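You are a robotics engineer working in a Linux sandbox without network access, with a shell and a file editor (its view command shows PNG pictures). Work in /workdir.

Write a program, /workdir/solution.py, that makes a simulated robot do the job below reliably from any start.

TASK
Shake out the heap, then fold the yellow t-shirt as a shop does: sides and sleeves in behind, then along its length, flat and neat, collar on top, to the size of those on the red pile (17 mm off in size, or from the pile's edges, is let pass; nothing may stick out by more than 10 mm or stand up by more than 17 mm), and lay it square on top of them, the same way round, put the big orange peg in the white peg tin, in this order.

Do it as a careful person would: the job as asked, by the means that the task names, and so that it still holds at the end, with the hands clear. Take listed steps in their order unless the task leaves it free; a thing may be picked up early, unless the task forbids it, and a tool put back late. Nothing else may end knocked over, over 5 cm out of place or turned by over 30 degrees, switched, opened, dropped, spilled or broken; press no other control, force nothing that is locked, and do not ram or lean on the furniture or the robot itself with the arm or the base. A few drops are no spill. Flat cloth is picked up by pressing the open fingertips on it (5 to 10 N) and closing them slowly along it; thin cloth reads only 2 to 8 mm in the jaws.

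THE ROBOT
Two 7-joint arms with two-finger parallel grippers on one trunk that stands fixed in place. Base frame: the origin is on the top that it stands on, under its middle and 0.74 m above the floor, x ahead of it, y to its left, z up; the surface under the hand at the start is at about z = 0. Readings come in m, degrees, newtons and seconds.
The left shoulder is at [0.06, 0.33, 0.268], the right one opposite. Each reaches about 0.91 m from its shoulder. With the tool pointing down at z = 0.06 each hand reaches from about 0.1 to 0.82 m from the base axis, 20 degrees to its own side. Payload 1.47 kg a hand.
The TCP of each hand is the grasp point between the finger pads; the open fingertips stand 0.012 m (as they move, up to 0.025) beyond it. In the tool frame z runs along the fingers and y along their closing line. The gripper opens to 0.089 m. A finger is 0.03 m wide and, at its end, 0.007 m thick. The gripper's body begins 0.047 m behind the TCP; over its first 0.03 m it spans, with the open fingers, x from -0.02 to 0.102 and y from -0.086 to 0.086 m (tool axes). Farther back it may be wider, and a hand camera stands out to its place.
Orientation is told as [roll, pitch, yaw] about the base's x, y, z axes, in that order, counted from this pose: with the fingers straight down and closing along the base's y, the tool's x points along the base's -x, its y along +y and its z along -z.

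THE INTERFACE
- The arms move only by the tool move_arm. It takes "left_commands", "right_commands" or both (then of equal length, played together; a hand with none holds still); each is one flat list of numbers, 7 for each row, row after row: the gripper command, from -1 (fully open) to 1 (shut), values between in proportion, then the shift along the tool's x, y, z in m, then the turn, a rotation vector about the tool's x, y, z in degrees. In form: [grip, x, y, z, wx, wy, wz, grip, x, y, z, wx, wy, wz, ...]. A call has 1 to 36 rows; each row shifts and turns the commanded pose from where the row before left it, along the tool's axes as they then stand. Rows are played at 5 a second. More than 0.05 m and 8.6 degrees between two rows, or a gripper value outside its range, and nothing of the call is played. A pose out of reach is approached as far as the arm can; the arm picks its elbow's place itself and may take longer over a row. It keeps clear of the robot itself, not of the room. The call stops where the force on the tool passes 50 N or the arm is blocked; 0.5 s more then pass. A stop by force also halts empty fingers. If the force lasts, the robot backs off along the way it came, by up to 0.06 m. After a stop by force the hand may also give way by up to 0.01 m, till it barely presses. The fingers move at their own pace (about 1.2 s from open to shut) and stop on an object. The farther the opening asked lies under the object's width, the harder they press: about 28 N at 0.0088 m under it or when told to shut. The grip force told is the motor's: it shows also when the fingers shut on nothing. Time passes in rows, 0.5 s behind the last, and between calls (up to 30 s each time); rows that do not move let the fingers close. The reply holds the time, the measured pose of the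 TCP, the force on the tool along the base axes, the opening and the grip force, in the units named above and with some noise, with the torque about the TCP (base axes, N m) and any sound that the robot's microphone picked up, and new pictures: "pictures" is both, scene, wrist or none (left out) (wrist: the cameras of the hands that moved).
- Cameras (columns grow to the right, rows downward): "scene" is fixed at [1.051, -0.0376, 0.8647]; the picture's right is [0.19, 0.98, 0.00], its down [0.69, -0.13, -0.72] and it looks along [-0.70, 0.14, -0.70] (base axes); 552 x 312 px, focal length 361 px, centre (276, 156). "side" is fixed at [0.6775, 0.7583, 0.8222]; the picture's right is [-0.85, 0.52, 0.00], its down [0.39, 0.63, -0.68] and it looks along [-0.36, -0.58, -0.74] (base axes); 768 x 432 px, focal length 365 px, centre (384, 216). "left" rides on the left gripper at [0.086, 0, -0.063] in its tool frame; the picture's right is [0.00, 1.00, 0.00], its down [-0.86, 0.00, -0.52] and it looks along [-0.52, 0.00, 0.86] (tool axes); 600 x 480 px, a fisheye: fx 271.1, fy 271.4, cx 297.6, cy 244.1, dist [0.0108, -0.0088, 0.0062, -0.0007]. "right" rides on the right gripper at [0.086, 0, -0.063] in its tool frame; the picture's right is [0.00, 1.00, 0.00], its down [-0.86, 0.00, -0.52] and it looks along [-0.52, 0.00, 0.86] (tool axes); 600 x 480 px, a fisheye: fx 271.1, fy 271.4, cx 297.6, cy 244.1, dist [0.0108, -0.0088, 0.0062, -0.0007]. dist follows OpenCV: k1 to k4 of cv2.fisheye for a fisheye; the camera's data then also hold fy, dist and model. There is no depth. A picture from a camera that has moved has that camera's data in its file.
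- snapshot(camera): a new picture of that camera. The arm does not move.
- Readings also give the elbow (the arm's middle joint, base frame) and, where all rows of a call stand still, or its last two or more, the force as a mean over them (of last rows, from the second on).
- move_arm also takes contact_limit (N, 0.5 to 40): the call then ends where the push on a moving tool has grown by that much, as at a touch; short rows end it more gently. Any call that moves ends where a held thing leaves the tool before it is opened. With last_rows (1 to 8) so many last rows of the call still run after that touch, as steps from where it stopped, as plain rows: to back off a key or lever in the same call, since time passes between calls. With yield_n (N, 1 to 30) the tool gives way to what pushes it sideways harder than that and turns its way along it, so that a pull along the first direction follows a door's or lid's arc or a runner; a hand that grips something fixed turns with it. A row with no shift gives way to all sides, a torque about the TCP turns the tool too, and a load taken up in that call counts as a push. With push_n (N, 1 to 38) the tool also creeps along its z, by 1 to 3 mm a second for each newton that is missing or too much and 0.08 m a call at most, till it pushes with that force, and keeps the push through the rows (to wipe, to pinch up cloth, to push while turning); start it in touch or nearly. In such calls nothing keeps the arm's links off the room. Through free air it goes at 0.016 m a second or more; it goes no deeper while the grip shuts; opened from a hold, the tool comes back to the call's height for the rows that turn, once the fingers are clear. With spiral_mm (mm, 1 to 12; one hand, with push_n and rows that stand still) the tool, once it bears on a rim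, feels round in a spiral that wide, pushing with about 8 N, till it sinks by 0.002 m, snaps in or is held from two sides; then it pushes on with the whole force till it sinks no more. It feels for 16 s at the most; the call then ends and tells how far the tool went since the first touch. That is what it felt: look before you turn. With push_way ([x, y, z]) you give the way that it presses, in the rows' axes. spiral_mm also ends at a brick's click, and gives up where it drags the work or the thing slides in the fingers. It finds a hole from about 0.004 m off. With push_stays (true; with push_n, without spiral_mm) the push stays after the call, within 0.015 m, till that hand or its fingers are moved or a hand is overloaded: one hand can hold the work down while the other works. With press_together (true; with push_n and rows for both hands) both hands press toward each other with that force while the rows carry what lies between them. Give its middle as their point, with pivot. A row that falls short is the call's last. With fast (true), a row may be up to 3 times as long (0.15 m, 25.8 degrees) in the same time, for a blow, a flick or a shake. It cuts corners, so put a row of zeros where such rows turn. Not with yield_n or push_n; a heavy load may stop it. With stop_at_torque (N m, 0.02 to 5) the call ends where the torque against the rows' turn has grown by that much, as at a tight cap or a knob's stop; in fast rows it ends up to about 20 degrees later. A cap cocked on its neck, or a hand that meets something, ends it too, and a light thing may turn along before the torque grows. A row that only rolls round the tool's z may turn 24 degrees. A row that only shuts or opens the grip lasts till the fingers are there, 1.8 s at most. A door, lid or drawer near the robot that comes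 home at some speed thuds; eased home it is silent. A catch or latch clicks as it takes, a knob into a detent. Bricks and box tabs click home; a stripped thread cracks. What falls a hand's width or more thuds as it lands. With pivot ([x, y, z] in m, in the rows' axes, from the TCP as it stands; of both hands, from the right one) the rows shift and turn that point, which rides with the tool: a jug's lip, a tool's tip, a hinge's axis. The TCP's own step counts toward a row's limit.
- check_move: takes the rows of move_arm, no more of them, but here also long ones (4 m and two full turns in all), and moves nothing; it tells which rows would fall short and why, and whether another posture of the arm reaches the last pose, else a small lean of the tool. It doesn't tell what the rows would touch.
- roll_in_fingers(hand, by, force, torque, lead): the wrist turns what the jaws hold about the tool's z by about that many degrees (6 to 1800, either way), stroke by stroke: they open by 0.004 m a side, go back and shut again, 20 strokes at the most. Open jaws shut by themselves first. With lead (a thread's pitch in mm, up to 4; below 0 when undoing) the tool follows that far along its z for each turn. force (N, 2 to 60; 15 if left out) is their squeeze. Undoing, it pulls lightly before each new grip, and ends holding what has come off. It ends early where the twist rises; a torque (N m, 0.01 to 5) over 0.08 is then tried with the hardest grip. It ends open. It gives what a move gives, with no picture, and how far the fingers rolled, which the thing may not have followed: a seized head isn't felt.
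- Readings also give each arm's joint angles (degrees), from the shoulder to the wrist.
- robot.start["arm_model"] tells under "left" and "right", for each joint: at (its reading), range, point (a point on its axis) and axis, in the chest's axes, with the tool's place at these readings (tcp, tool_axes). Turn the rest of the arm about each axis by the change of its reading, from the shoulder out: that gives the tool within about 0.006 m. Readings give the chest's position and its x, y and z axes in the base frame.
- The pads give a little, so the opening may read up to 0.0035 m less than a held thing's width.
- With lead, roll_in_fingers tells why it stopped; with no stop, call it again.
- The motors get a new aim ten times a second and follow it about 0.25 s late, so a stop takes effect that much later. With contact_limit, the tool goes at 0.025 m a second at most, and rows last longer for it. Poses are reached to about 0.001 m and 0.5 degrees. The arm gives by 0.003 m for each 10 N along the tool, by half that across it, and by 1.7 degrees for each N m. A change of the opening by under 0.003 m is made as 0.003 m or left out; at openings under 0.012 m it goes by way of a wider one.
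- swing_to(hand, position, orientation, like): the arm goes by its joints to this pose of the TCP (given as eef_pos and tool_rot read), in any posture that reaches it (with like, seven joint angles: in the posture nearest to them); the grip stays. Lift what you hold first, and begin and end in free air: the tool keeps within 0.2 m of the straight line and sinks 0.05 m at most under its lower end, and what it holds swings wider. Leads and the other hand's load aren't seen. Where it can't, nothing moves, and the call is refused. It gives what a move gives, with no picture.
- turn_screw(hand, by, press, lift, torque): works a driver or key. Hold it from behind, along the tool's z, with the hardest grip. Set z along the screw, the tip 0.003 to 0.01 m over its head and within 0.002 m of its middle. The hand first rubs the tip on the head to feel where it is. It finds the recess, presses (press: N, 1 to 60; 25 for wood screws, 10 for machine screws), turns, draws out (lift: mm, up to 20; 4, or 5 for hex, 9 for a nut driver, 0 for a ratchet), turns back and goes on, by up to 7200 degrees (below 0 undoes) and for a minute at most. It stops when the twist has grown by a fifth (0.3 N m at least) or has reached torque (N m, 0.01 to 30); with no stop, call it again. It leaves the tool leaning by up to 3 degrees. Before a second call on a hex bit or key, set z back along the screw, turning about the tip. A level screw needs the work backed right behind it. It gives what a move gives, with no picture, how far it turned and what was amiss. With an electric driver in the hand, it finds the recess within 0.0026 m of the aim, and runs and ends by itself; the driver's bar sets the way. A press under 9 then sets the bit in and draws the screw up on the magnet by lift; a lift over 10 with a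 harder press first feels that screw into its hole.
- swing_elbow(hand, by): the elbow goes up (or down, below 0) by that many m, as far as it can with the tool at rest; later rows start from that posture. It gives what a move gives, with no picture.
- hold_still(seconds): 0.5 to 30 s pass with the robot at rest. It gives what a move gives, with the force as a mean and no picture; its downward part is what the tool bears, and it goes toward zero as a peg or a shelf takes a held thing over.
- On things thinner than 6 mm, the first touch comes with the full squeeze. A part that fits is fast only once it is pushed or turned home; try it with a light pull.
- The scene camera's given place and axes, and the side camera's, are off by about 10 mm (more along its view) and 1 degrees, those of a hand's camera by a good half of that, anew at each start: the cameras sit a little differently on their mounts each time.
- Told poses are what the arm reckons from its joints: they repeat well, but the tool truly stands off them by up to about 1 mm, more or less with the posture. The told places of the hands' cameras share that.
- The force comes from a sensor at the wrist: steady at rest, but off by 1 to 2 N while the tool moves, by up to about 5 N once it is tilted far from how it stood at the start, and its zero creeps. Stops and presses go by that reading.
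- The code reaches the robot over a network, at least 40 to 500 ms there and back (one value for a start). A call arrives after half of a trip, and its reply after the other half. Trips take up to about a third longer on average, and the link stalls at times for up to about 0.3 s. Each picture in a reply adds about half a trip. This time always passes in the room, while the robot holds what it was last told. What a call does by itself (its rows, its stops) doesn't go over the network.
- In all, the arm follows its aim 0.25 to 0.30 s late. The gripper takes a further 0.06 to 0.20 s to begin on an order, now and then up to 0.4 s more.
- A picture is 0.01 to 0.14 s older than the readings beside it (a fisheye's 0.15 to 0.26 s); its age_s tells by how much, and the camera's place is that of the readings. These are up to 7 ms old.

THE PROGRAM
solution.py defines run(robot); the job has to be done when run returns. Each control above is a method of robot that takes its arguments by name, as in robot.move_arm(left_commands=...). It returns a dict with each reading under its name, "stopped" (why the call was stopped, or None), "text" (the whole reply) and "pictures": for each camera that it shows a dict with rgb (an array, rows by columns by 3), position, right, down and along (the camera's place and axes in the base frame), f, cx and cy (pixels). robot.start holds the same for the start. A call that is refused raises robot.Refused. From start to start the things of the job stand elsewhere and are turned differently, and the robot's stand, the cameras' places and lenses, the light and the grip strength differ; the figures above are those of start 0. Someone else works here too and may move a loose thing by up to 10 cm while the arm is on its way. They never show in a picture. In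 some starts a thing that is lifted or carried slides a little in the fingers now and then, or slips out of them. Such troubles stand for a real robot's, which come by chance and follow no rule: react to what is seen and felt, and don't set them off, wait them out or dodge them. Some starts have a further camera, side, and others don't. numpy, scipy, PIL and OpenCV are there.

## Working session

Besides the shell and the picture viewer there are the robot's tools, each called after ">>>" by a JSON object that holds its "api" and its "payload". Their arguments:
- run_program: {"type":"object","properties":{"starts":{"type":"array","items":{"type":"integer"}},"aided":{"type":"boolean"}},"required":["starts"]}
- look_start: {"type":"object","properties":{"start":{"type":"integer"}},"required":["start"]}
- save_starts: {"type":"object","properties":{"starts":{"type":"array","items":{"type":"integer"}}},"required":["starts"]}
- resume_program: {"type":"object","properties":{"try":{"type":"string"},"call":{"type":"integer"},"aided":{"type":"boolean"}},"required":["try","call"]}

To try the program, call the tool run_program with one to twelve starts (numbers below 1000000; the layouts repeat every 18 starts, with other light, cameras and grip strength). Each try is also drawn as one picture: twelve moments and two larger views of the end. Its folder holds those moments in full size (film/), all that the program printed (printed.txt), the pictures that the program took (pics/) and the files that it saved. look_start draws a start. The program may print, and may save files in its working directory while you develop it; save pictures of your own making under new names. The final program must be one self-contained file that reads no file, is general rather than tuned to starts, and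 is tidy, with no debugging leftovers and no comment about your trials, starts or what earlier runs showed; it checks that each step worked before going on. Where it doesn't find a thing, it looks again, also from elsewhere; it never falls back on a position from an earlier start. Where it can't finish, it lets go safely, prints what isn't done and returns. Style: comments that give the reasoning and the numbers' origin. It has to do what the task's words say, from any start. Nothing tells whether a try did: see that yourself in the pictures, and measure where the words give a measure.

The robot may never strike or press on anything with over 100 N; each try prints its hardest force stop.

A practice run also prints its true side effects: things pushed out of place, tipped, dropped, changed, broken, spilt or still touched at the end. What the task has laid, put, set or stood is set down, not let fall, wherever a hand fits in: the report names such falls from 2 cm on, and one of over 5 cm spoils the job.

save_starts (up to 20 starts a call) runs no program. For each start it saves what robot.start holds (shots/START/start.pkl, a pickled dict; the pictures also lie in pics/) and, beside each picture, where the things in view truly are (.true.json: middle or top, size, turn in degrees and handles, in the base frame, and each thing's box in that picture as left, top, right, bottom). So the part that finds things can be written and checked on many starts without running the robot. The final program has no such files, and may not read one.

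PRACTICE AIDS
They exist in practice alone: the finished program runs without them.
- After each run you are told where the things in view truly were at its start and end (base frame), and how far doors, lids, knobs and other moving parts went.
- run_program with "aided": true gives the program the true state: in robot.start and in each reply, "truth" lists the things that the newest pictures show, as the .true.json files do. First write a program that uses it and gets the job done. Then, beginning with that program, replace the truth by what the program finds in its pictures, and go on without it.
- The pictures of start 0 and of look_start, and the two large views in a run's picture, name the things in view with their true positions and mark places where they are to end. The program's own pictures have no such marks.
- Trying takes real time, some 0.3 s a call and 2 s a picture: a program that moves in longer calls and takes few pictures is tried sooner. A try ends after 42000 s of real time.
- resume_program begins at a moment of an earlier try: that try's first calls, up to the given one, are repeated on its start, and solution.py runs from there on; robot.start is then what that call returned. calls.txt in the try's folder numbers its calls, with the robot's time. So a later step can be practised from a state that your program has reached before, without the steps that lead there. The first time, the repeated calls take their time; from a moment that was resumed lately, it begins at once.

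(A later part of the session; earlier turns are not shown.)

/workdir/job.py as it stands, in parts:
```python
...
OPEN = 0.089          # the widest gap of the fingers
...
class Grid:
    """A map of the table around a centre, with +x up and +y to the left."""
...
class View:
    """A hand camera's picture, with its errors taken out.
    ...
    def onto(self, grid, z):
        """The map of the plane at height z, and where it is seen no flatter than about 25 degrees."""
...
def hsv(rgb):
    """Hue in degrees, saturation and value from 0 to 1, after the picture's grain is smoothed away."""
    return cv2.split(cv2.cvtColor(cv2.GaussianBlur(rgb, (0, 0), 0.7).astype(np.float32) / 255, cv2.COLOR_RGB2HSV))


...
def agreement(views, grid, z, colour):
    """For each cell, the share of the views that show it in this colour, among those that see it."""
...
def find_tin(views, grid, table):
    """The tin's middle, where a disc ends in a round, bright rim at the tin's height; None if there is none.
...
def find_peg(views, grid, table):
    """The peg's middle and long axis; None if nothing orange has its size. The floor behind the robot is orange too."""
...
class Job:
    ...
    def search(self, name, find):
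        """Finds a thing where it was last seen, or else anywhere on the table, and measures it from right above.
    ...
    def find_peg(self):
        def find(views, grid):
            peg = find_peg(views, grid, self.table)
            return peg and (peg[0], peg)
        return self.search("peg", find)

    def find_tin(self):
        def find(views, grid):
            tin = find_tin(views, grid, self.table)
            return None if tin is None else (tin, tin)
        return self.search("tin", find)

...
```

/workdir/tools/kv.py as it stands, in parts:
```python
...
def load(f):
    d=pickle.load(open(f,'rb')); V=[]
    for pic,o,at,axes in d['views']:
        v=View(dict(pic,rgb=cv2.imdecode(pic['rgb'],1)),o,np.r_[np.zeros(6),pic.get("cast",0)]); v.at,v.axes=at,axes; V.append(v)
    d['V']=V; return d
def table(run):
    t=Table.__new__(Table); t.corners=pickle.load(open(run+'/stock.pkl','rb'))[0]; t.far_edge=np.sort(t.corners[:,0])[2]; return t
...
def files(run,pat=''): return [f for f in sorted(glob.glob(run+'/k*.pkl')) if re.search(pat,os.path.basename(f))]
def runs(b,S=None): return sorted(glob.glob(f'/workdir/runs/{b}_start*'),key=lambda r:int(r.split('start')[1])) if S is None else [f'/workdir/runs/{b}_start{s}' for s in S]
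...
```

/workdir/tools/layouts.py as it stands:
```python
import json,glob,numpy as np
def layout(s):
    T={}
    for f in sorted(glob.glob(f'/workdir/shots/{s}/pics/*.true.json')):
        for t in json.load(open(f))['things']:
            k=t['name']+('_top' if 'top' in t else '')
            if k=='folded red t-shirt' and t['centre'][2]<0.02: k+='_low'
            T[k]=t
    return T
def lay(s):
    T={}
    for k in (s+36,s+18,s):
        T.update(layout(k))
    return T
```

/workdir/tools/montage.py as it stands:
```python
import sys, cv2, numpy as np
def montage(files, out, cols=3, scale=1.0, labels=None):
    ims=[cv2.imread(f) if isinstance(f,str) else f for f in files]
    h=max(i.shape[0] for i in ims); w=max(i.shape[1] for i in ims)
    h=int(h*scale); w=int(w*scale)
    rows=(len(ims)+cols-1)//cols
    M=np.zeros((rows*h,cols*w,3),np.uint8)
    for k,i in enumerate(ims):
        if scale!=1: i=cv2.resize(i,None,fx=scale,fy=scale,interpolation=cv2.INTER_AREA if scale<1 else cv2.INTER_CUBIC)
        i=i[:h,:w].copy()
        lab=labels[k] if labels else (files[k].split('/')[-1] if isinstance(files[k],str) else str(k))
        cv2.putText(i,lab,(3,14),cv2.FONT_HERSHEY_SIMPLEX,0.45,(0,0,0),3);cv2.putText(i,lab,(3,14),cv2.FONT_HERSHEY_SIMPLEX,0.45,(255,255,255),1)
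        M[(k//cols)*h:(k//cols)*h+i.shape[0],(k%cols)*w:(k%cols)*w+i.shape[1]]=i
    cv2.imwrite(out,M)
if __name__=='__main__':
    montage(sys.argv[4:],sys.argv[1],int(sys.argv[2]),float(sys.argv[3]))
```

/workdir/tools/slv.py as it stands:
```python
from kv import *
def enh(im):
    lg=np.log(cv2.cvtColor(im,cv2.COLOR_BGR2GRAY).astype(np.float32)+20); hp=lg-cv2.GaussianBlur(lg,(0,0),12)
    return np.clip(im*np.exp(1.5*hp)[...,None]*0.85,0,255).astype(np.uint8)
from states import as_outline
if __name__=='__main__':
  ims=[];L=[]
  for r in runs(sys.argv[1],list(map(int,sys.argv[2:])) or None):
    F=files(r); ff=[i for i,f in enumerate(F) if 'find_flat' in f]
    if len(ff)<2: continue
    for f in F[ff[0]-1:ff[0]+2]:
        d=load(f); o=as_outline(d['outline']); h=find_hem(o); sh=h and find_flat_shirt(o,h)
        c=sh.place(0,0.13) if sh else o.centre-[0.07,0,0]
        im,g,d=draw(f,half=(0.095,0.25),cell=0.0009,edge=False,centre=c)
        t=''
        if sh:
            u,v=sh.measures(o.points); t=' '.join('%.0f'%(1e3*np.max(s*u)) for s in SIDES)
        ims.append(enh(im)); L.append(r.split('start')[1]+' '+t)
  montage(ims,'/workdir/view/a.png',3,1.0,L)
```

View /workdir/view/a.png

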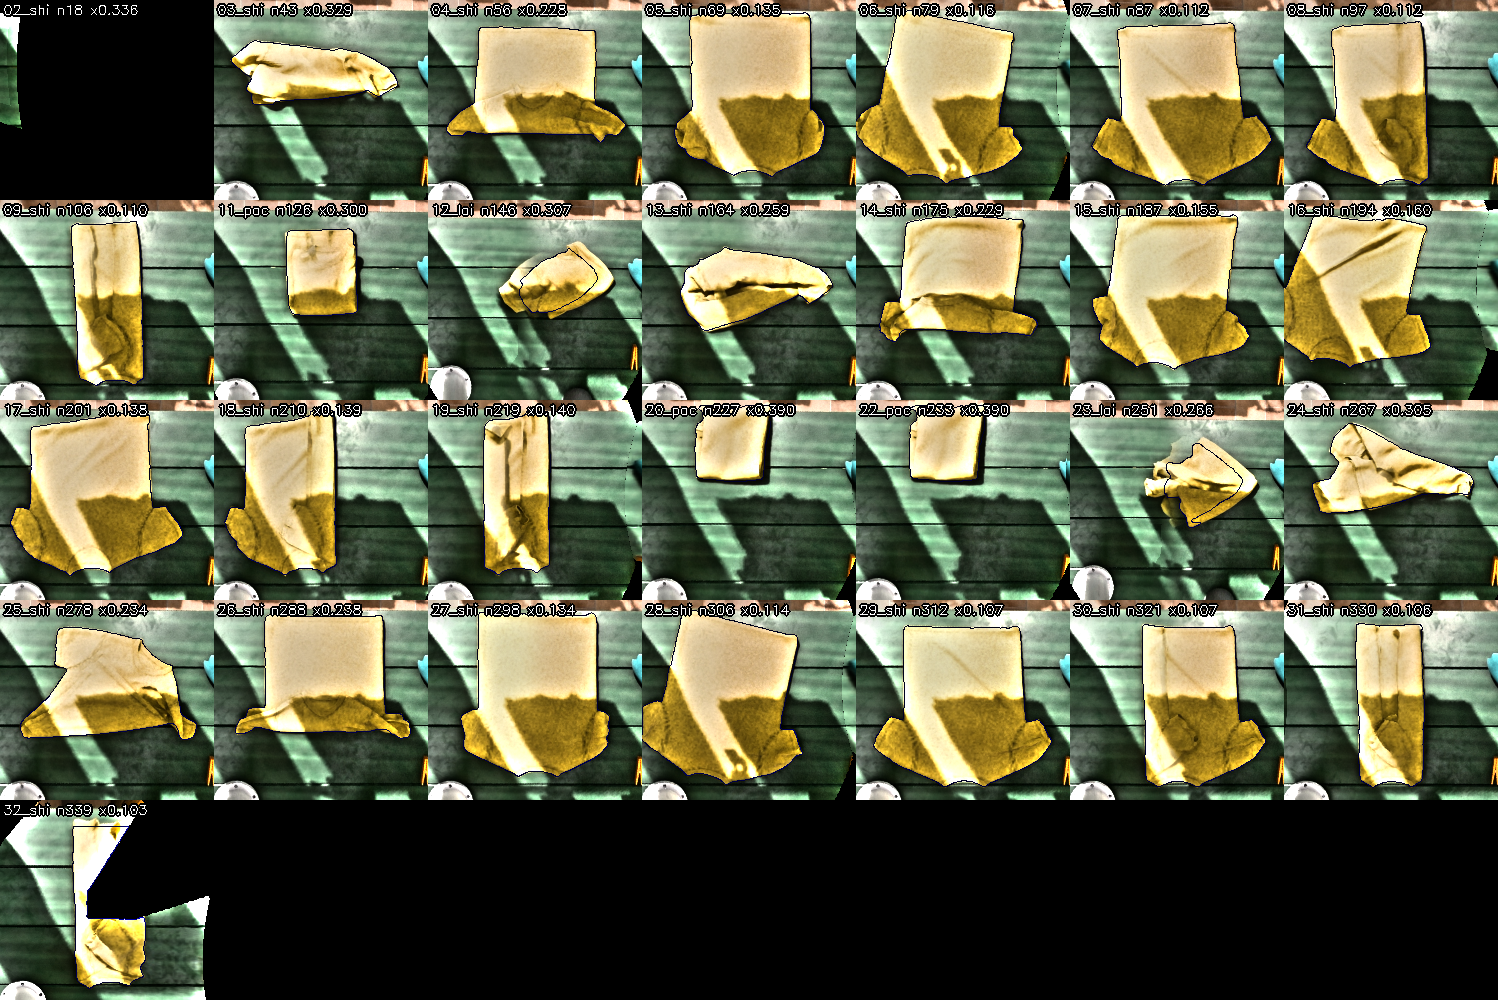

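```bash
cd /workdir/tools; python3 - <<'E'
from kv import *
import collections
rows=collections.defaultdict(list)
for b in ('024','025','026','027','028','029'):
  for r in runs(b):
    if not os.path.exists(r+'/stock.pkl'): continue
    s=int(r.split('start')[1]); t=table(r); lane=pickle.load(open(r+'/stock.pkl','rb'))[2]
    F=files(r); pk=[i for i,f in enumerate(F) if re.search('packet|fold_length',os.path.basename(f))]
    if not pk: continue
    i=pk[0]; a=load(F[i-1])['outline']; p=load(F[i])['outline']
    if a is None or p is None: continue
    rows[s%18].append('%s/%d edge %.3f lane %.3f strip %.3f..%.3f packet %.3f..%.3f'%(b,s,t.far_edge,lane,a[:,0].min(),a[:,0].max(),p[:,0].min(),p[:,0].max()))
for k in sorted(rows):
    print(k); print('\n'.join('   '+x for x in rows[k]))
E
```

```text
0
   027/306 edge 0.681 lane 0.005 strip 0.164..0.608 packet 0.407..0.635
1
   028/325 edge 0.730 lane 0.030 strip 0.163..0.602 packet 0.404..0.641
   029/343 edge 0.730 lane 0.025 strip 0.161..0.603 packet 0.397..0.621
2
   027/308 edge 0.638 lane 0.050 strip 0.168..0.607 packet 0.407..0.643
3
   026/201 edge 0.734 lane 0.070 strip 0.167..0.602 packet 0.412..0.641
   027/309 edge 0.738 lane 0.065 strip 0.172..0.618 packet 0.407..0.647
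   028/327 edge 0.738 lane 0.070 strip 0.163..0.596 packet 0.399..0.638
4
   026/112 edge 0.737 lane 0.005 strip 0.168..0.607 packet 0.411..0.638
   028/328 edge 0.734 lane 0.005 strip 0.147..0.587 packet 0.391..0.624
   029/346 edge 0.734 lane 0.000 strip 0.163..0.606 packet 0.409..0.637
5
   026/203 edge 0.734 lane 0.000 strip 0.171..0.612 packet 0.417..0.642
   027/311 edge 0.734 lane 0.000 strip 0.157..0.606 packet 0.404..0.628
6
   027/312 edge 0.731 lane 0.115 strip 0.154..0.602 packet 0.394..0.627
   028/330 edge 0.733 lane 0.120 strip 0.155..0.593 packet 0.401..0.625
   029/348 edge 0.734 lane 0.120 strip 0.166..0.611 packet 0.413..0.646
7
   028/331 edge 0.686 lane 0.050 strip 0.155..0.592 packet 0.394..0.621
   029/349 edge 0.681 lane 0.005 strip 0.171..0.624 packet 0.407..0.648
8
   026/206 edge 0.734 lane -0.045 strip 0.196..0.614 packet 0.423..0.677
   027/314 edge 0.734 lane -0.045 strip 0.162..0.606 packet 0.407..0.634
9
   026/207 edge 0.734 lane 0.000 strip 0.175..0.615 packet 0.415..0.653
   028/333 edge 0.738 lane 0.000 strip 0.174..0.607 packet 0.418..0.653
   029/351 edge 0.738 lane 0.000 strip 0.166..0.619 packet 0.411..0.638
10
   027/316 edge 0.582 lane 0.105 strip 0.109..0.554 packet 0.351..0.586
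   029/352 edge 0.586 lane 0.100 strip 0.059..0.276 packet 0.300..0.534
11
   026/119 edge 0.737 lane -0.095 strip 0.181..0.615 packet 0.433..0.668
   027/317 edge 0.734 lane -0.095 strip 0.163..0.609 packet 0.409..0.639
   029/353 edge 0.734 lane -0.095 strip 0.158..0.606 packet 0.406..0.639
12
   026/210 edge 0.686 lane -0.165 strip 0.170..0.619 packet 0.423..0.658
   027/300 edge 0.682 lane -0.165 strip 0.173..0.624 packet 0.422..0.655
   028/318 edge 0.682 lane -0.165 strip 0.157..0.597 packet 0.400..0.635
   029/354 edge 0.685 lane -0.165 strip 0.161..0.607 packet 0.411..0.644
13
   026/211 edge 0.682 lane -0.155 strip 0.175..0.613 packet 0.417..0.648
   027/301 edge 0.682 lane -0.155 strip 0.154..0.606 packet 0.401..0.630
   028/319 edge 0.682 lane -0.155 strip 0.161..0.605 packet 0.406..0.637
   029/355 edge 0.682 lane -0.155 strip 0.152..0.601 packet 0.397..0.622
14
   027/302 edge 0.634 lane 0.100 strip 0.157..0.599 packet 0.403..0.642
   028/320 edge 0.634 lane 0.095 strip 0.157..0.596 packet 0.398..0.624
15
   028/321 edge 0.734 lane 0.000 strip 0.171..0.613 packet 0.416..0.651
   029/357 edge 0.733 lane 0.000 strip 0.166..0.611 packet 0.417..0.641
16
   028/322 edge 0.734 lane -0.055 strip 0.172..0.609 packet 0.417..0.651
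   029/358 edge 0.731 lane -0.055 strip 0.168..0.609 packet 0.403..0.636
17
   026/215 edge 0.682 lane 0.145 strip 0.178..0.607 packet 0.415..0.645
   027/305 edge 0.684 lane 0.145 strip 0.175..0.618 packet 0.412..0.647
   028/323 edge 0.684 lane 0.145 strip 0.167..0.605 packet 0.409..0.648
   029/359 edge 0.682 lane 0.145 strip 0.160..0.599 packet 0.404..0.636
```

```bash
cd /workdir/tools; python3 - <<'E'
from kv import *
from slv import enh
r='/workdir/runs/029_start349'
F=sorted(glob.glob(r+'/pics/*.png')); print([os.path.basename(f)[:-4] for f in F[-32:]])
ims=[cv2.resize(cv2.imread(f),(375,300)) for f in F[-28:]]
montage(ims,'/workdir/view/a.png',4,1.0,[os.path.basename(f) for f in F[-28:]])
E
tail -70 ../runs/029_start349/calls.txt | awk '{printf "%s %s %s | ", $1,$2,substr($4,1,5)}'
```

```text
['525_left', '537_left', '538_left', '540_left', '541_left', '551_left', '552_left', '555_right', '556_right', '558_left', '559_left', '560_left', '560_right', '563_right', '564_right', '566_right', '570_right', '573_right', '574_right', '575_right', '576_right', '578_right', '583_right', '584_right', '585_right', '586_right', '588_right', '593_right', '594_right', '595_right', '597_right', '599_right']
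472 1286.7 move_ | 473 1288.3 move_ | 474 1291.2 move_ | 475 1293.2 move_ | 476 1295.4 move_ | 477 1297.4 move_ | 478 1299.0 swing | 479 1300.8 move_ | 480 1302.8 move_ | 481 1304.4 swing | 482 1307.1 move_ | 483 1309.5 move_ | 484 1311.9 move_ | 485 1313.3 move_ | 486 1317.9 move_ | 487 1320.5 move_ | 488 1323.1 move_ | 489 1325.5 move_ | 490 1331.1 move_ | 491 1333.3 move_ | 492 1335.1 swing | 493 1336.9 move_ | 494 1339.7 move_ | 495 1341.7 move_ | 496 1343.9 move_ | 497 1346.5 move_ | 498 1348.5 move_ | 499 1352.0 move_ | 500 1354.2 swing | 501 1357.0 move_ | 502 1359.0 move_ | 503 1361.9 move_ | 504 1366.5 move_ | 505 1369.0 move_ | 506 1372.6 move_ | 507 1375.3 move_ | 508 1378.7 move_ | 509 1381.3 move_ | 510 1382.9 move_ | 511 1384.9 move_ | 512 1386.9 move_ | 513 1389.0 move_ | 514 1391.1 move_ | 515 1392.6 swing | 516 1396.5 move_ | 517 1398.1 move_ | 518 1399.9 move_ | 519 1401.5 move_ | 520 1402.8 move_ | 521 1406.7 move_ | 522 1409.5 move_ | 523 1411.8 move_ | 524 1413.8 move_ | 525 1415.3 swing | 526 1419.3 move_ | 527 1421.0 move_ | 528 1422.7 move_ | 529 1424.3 move_ | 530 1426.5 move_ | 531 1430.4 move_ | 532 1433.2 move_ | 533 1435.4 move_ | 534 1437.4 move_ | 535 1439.0 swing | 536 1442.9 move_ | 537 1445.3 move_ | 538 1447.1 move_ | 539 1448.7 move_ | 540 1450.1 move_ | 541 1451.6 move_ | 
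```

View /workdir/view/a.png

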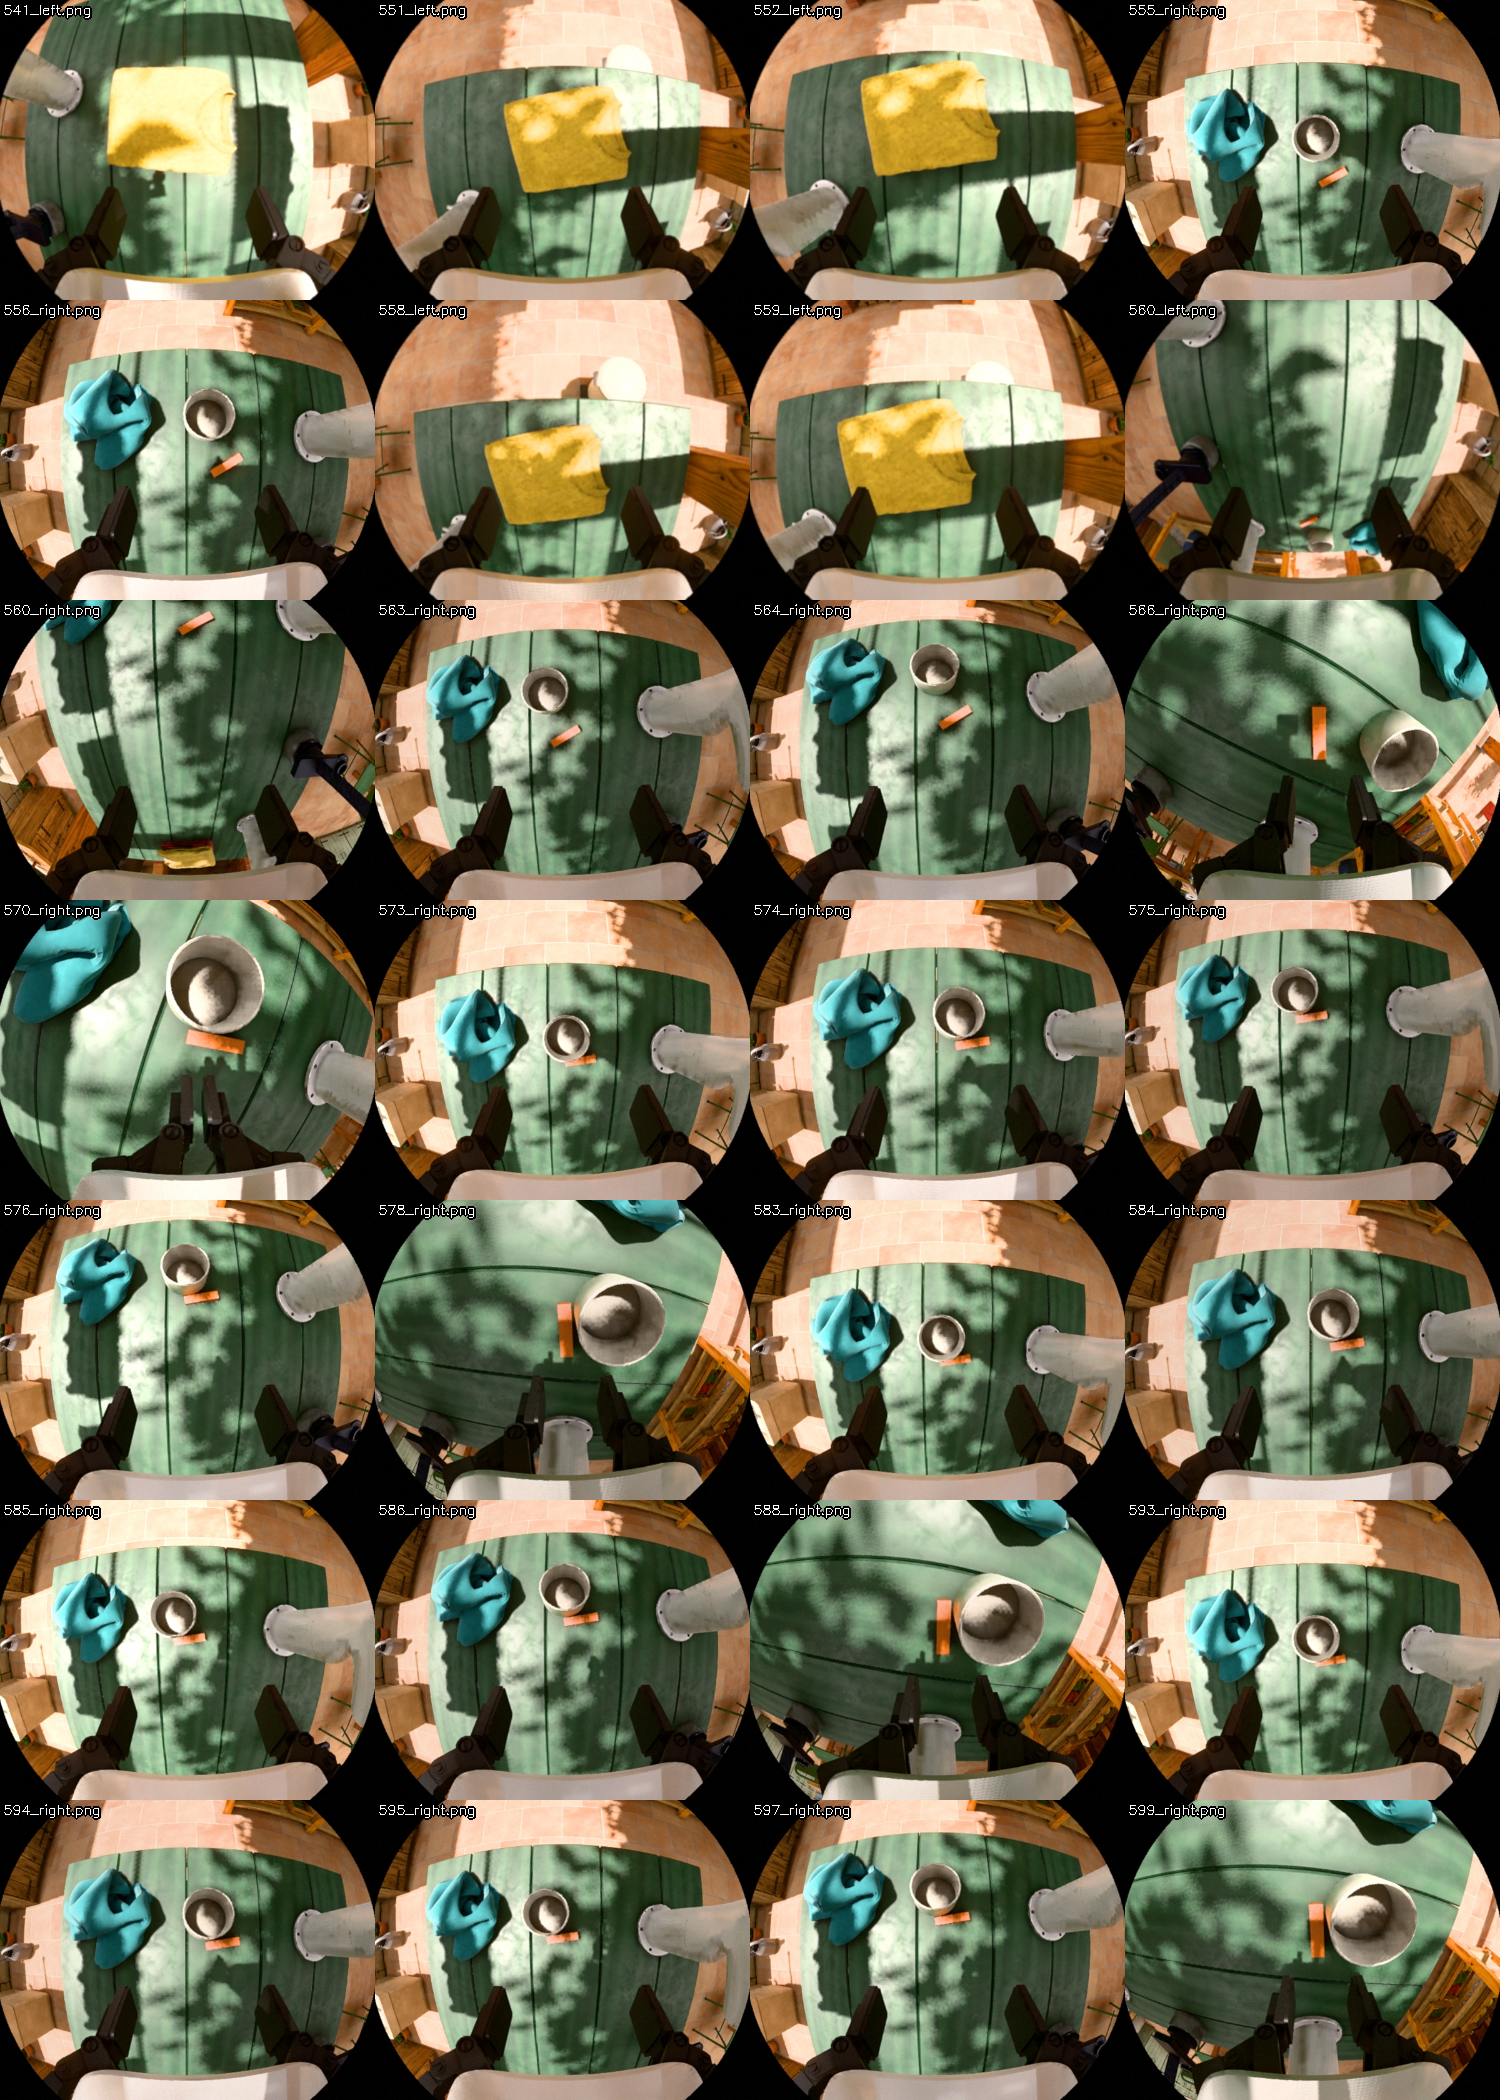

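```bash
cd /workdir/tools; cat > sur.py <<'E'
"""sur.py batches: cache the survey's views; report what take_stock finds"""
from kv import *
import json
def pic(f):
    d=json.load(open(f[:-4]+'.json')); d['rgb']=cv2.imread(f)[...,::-1].copy(); return d
def survey(r):
    F=sorted(f for f in glob.glob(r+'/pics/*.png') if re.search(r'\d+_(left|right).png',f) and '/000_' not in f)[:10]
    if len(F)<10 or not os.path.exists(r+'/stock.pkl'): return None
    E=pickle.load(open(r+'/stock.pkl','rb'))[1]
    return [View(pic(f),OPEN,E['left' if 'left' in os.path.basename(f) else 'right']) for f in F]
if __name__=='__main__':
  for b in sys.argv[1:]:
    for r in runs(b):
        V=survey(r)
        if V is None: continue
        t=table(r); g=Grid([0.4,0.0],np.array([0.4,0.9]),0.002)
        peg,tin=find_peg(V,g,t),find_tin(V,g,t); s=int(r.split('start')[1])
        print(b,s,s%18,'peg',None if peg is None else peg[0][:2],'tin',None if tin is None else tin[:2],flush=True)
E
timeout 570 python3 sur.py 029 028 027 026
```

```text
029 343 1 peg [ 0.298 -0.255] tin [ 0.372 -0.38 ]
029 346 4 peg [ 0.309 -0.286] tin [ 0.42  -0.352]
029 348 6 peg [ 0.312 -0.164] tin [ 0.39  -0.268]
029 349 7 peg [0.335 0.601] tin [ 0.332 -0.358]
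029 351 9 peg [ 0.301 -0.407] tin [ 0.368 -0.536]
029 352 10 peg [ 0.156 -0.18 ] tin [ 0.266 -0.276]
029 353 11 peg [ 0.298 -0.508] tin [ 0.37  -0.624]
029 354 12 peg [ 0.26  -0.538] tin [ 0.3  -0.67]
029 355 13 peg [ 0.248 -0.553] tin [ 0.294 -0.682]
029 357 15 peg [ 0.293 -0.409] tin [ 0.346 -0.506]
029 358 16 peg [ 0.298 -0.532] tin [ 0.436 -0.628]
029 359 17 peg [ 0.257 -0.137] tin [ 0.316 -0.302]
028 318 12 peg [ 0.259 -0.536] tin [ 0.298 -0.668]
028 319 13 peg [ 0.25  -0.556] tin [ 0.298 -0.686]
028 320 14 peg [ 0.202 -0.187] tin [ 0.302 -0.32 ]
028 321 15 peg [ 0.292 -0.41 ] tin [ 0.344 -0.508]
028 322 16 peg [ 0.296 -0.531] tin [ 0.432 -0.628]
028 323 17 peg [ 0.258 -0.136] tin [ 0.316 -0.302]
028 325 1 peg [ 0.298 -0.254] tin [ 0.372 -0.38 ]
028 327 3 peg [ 0.297 -0.213] tin [ 0.4   -0.332]
028 328 4 peg [ 0.309 -0.284] tin [ 0.418 -0.354]
028 330 6 peg [ 0.313 -0.164] tin [ 0.392 -0.27 ]
028 331 7 peg [ 0.257 -0.23 ] tin [ 0.332 -0.358]
028 333 9 peg [ 0.305 -0.405] tin [ 0.368 -0.536]
027 300 12 peg [ 0.261 -0.534] tin [ 0.3   -0.668]
027 301 13 peg [ 0.246 -0.554] tin [ 0.294 -0.686]
027 302 14 peg [ 0.203 -0.184] tin [ 0.3  -0.32]
027 305 17 peg [ 0.256 -0.135] tin [ 0.316 -0.302]
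027 306 0 peg [ 0.241 -0.281] tin [ 0.378 -0.404]
027 308 2 peg [ 0.214 -0.231] tin [ 0.324 -0.35 ]
027 309 3 peg [ 0.298 -0.216] tin [ 0.402 -0.334]
027 311 5 peg [ 0.311 -0.439] tin [ 0.342 -0.544]
027 312 6 peg [ 0.312 -0.165] tin [ 0.39  -0.268]
027 314 8 peg [ 0.31  -0.374] tin [ 0.398 -0.556]
027 316 10 peg [ 0.155 -0.181] tin [ 0.266 -0.276]
027 317 11 peg [ 0.299 -0.51 ] tin [ 0.37  -0.628]
026 112 4 peg [ 0.31  -0.285] tin [ 0.42  -0.354]
026 119 11 peg [ 0.3   -0.509] tin [ 0.37  -0.626]
026 200 2 peg [ 0.213 -0.23 ] tin [ 0.324 -0.35 ]
026 201 3 peg [ 0.296 -0.214] tin [ 0.4   -0.332]
026 203 5 peg [ 0.311 -0.439] tin [ 0.342 -0.546]
026 206 8 peg [ 0.313 -0.375] tin [ 0.4   -0.558]
026 207 9 peg [ 0.302 -0.405] tin [ 0.368 -0.536]
026 208 10 peg [ 0.154 -0.182] tin [ 0.268 -0.276]
026 210 12 peg [ 0.261 -0.537] tin [ 0.3   -0.672]
026 211 13 peg [ 0.25  -0.555] tin [ 0.296 -0.684]
026 212 14 peg [ 0.204 -0.188] tin [ 0.302 -0.32 ]
026 215 17 peg [ 0.257 -0.135] tin [ 0.316 -0.302]
```

```bash
cd /workdir/tools; python3 - <<'E'
from kv import *
r='/workdir/runs/029_start351'
F=sorted(glob.glob(r+'/pics/*.png')); F=F[-66:]; print([os.path.basename(f)[:-4] for f in F])
ims=[cv2.resize(cv2.imread(f),(250,200)) for f in F]
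montage(ims[:48],'/workdir/view/a.png',8,1.0,[os.path.basename(f) for f in F[:48]])
E
```

```text
['138_right', '149_left', '150_left', '161_left', '162_left', '165_left', '166_left', '177_left', '178_left', '181_right', '183_right', '184_right', '185_right', '186_left', '186_right', '189_left', '190_left', '191_left', '191_right', '194_right', '195_right', '196_right', '197_right', '198_right', '199_right', '200_right', '201_right', '202_right', '203_right', '204_right', '206_right', '207_right', '208_right', '210_left', '211_left', '214_left', '215_left', '216_left', '218_left', '219_left', '220_left', '221_left', '222_left', '224_right', '228_right', '230_right', '232_left', '233_left', '234_left', '234_right', '237_left', '238_left', '239_left', '239_right', '241_right', '242_right', '244_right', '245_right', '246_right', '247_right', '248_right', '249_right', '250_right', '254_right', '259_right', '260_right']
```

View /workdir/view/a.png

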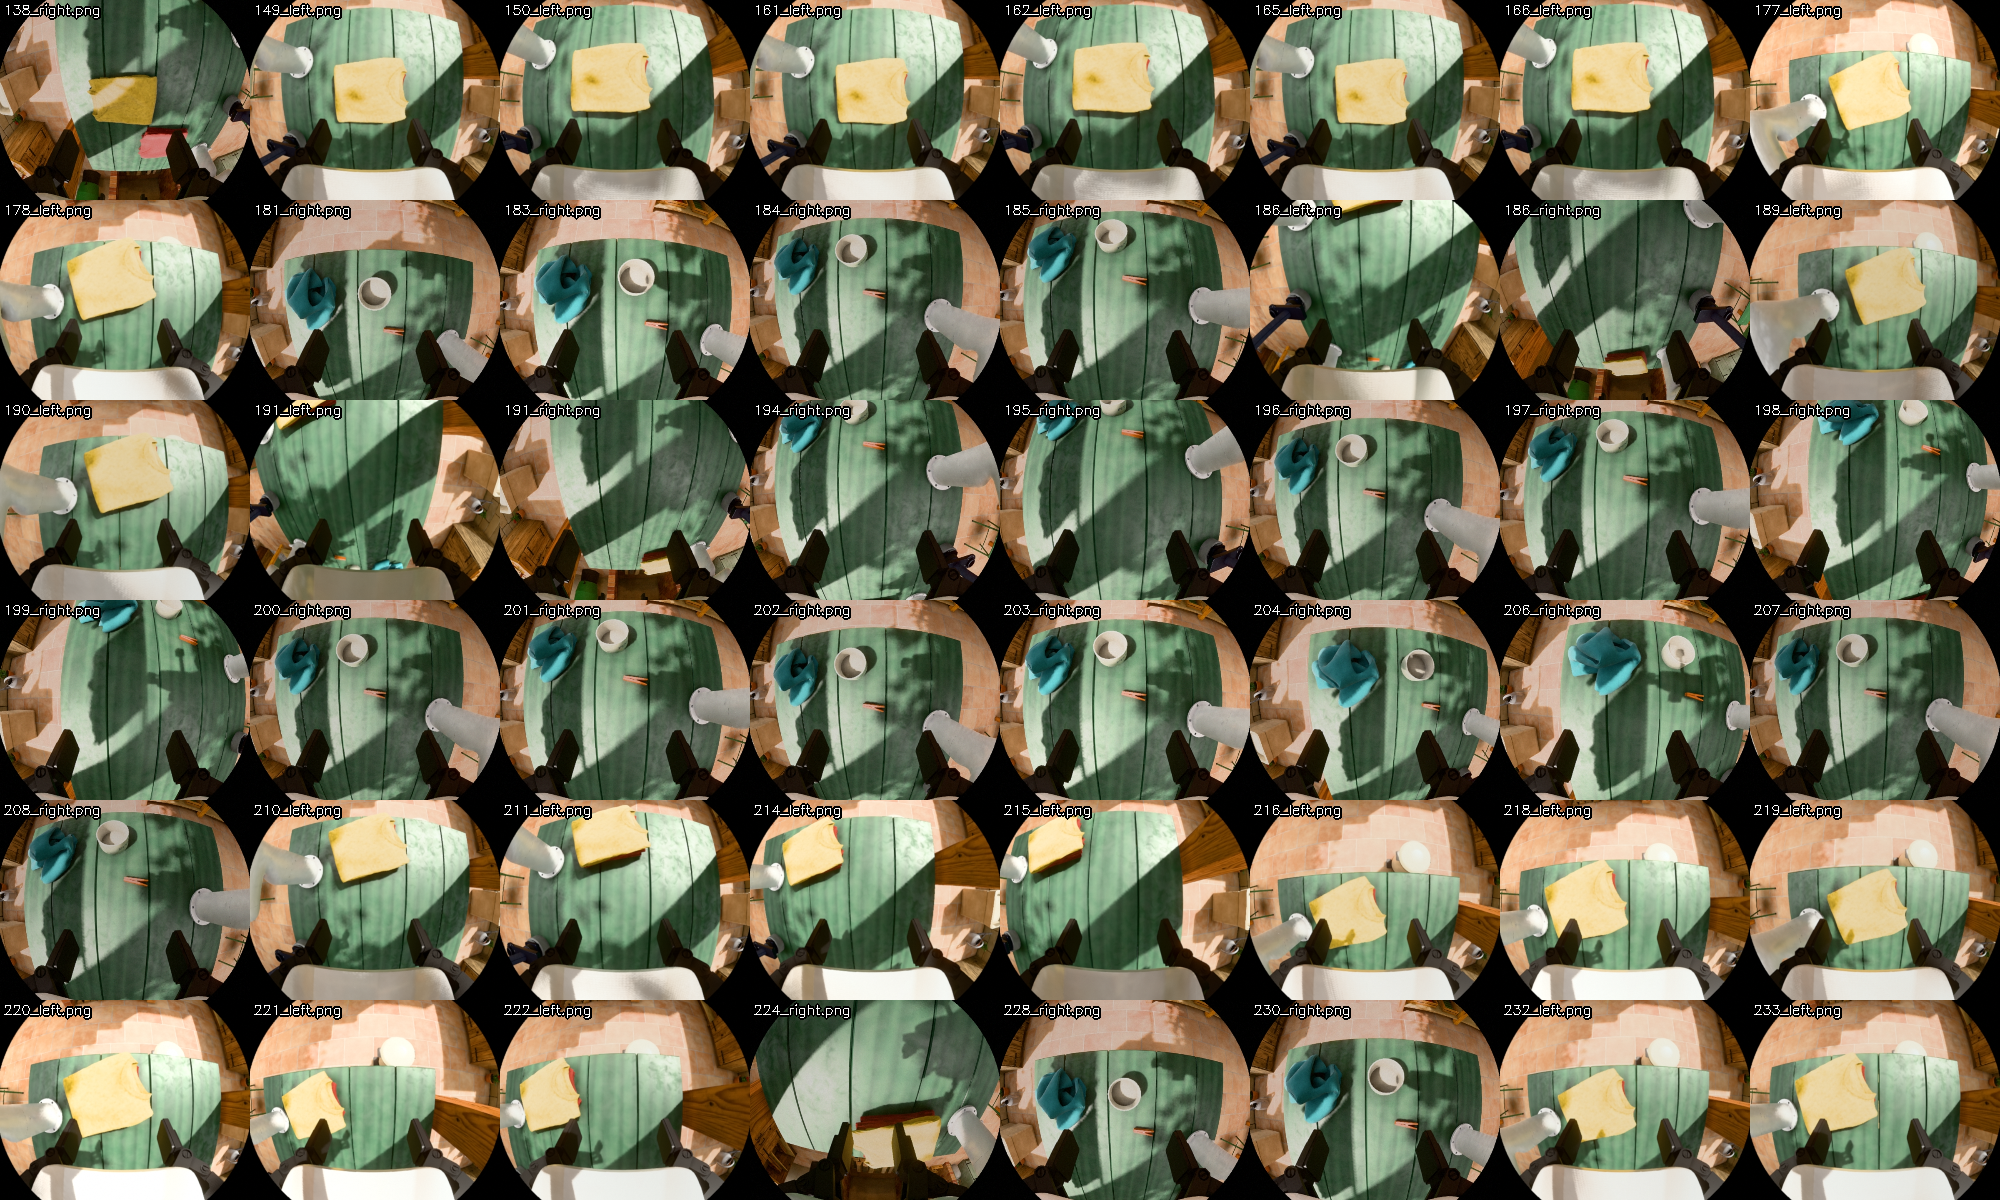

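```bash
cd /workdir/tools; cat > pegdata.py <<'E'
"""cache of view groups for the peg: (tag, views, grid spec, table, true peg or None if in tin/unknown)"""
from sur import *
import layouts
TRUE={343:(0.297,-0.254,-26),346:(0.309,-0.285,-2),348:(0.312,-0.164,-1),349:(0.259,-0.231,14),351:(0.301,-0.406,-10),352:(0.155,-0.18,-3),353:(0.298,-0.511,-9),354:(0.26,-0.538,-23),355:(0.248,-0.556,19),357:(0.292,-0.411,-15),358:(0.296,-0.533,-4),359:(0.257,-0.135,-9)}
E
python3 - <<'E'
from sur import *
ims=[];L=[]
def show(V,c,lab):
    g=Grid(c,np.array([.06,.06]),.0015)
    for v in V[:2]:
        rgb,seen=v.onto(g,0.012); ims.append(cv2.resize(np.ascontiguousarray(rgb[...,::-1]),(160,160),interpolation=cv2.INTER_NEAREST)); L.append(lab)
    a=agreement(V,g,0.012,orange); ims.append(cv2.resize(np.dstack([(a*255).astype(np.uint8)]*3),(160,160),interpolation=cv2.INTER_NEAREST)); L.append('')
    h,s,v=hsv(V[0].onto(g,0.012)[0]); m=(h>3)&(h<45); print(lab,np.percentile(h[m],[10,50,90]),np.percentile(s[m],[10,50,90]),np.percentile(v[m],[10,50,90]))
r='/workdir/runs/029_start351'; E=pickle.load(open(r+'/stock.pkl','rb'))[1]
for a,b in ((181,183),(184,185),(196,197),(202,203),(204,206),(241,242),(244,245),(246,247),(248,249)):
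    show([View(pic(r+'/pics/%03d_right.png'%n),OPEN,E['right']) for n in (a,b)],[0.301,-0.406],str(a))
r='/workdir/runs/029_start349'; V=survey(r); show(V[5:],[0.259,-0.231],'349 sur');show(V[::2],[0.335,0.601],'349 false')
montage(ims,'/workdir/view/a.png',9,1.0,L)
E
```

```text
181 [15.529 23.654 36.   ] [0.298 0.562 0.867] [0.278 0.6   0.792]
184 [15.481 21.937 37.301] [0.275 0.44  0.727] [0.216 0.663 0.796]
196 [15.429 22.412 37.297] [0.269 0.442 0.737] [0.233 0.643 0.788]
202 [14.715 22.931 36.316] [0.264 0.493 0.806] [0.231 0.663 0.812]
204 [16.    23.59  37.033] [0.326 0.524 0.752] [0.224 0.627 0.824]
241 [15.288 23.684 36.538] [0.328 0.523 0.906] [0.358 0.671 0.78 ]
244 [15.238 22.164 37.308] [0.27  0.436 0.746] [0.247 0.663 0.8  ]
246 [16.851 26.099 36.735] [0.377 0.683 0.963] [0.325 0.635 0.8  ]
248 [15.405 21.904 36.225] [0.275 0.426 0.71 ] [0.263 0.72  0.863]
349 sur [18.256 27.273 38.445] [0.484 0.723 0.906] [0.271 0.592 0.933]
349 false [3.83  7.328 9.601] [0.541 0.721 0.855] [0.537 0.71  0.941]
```

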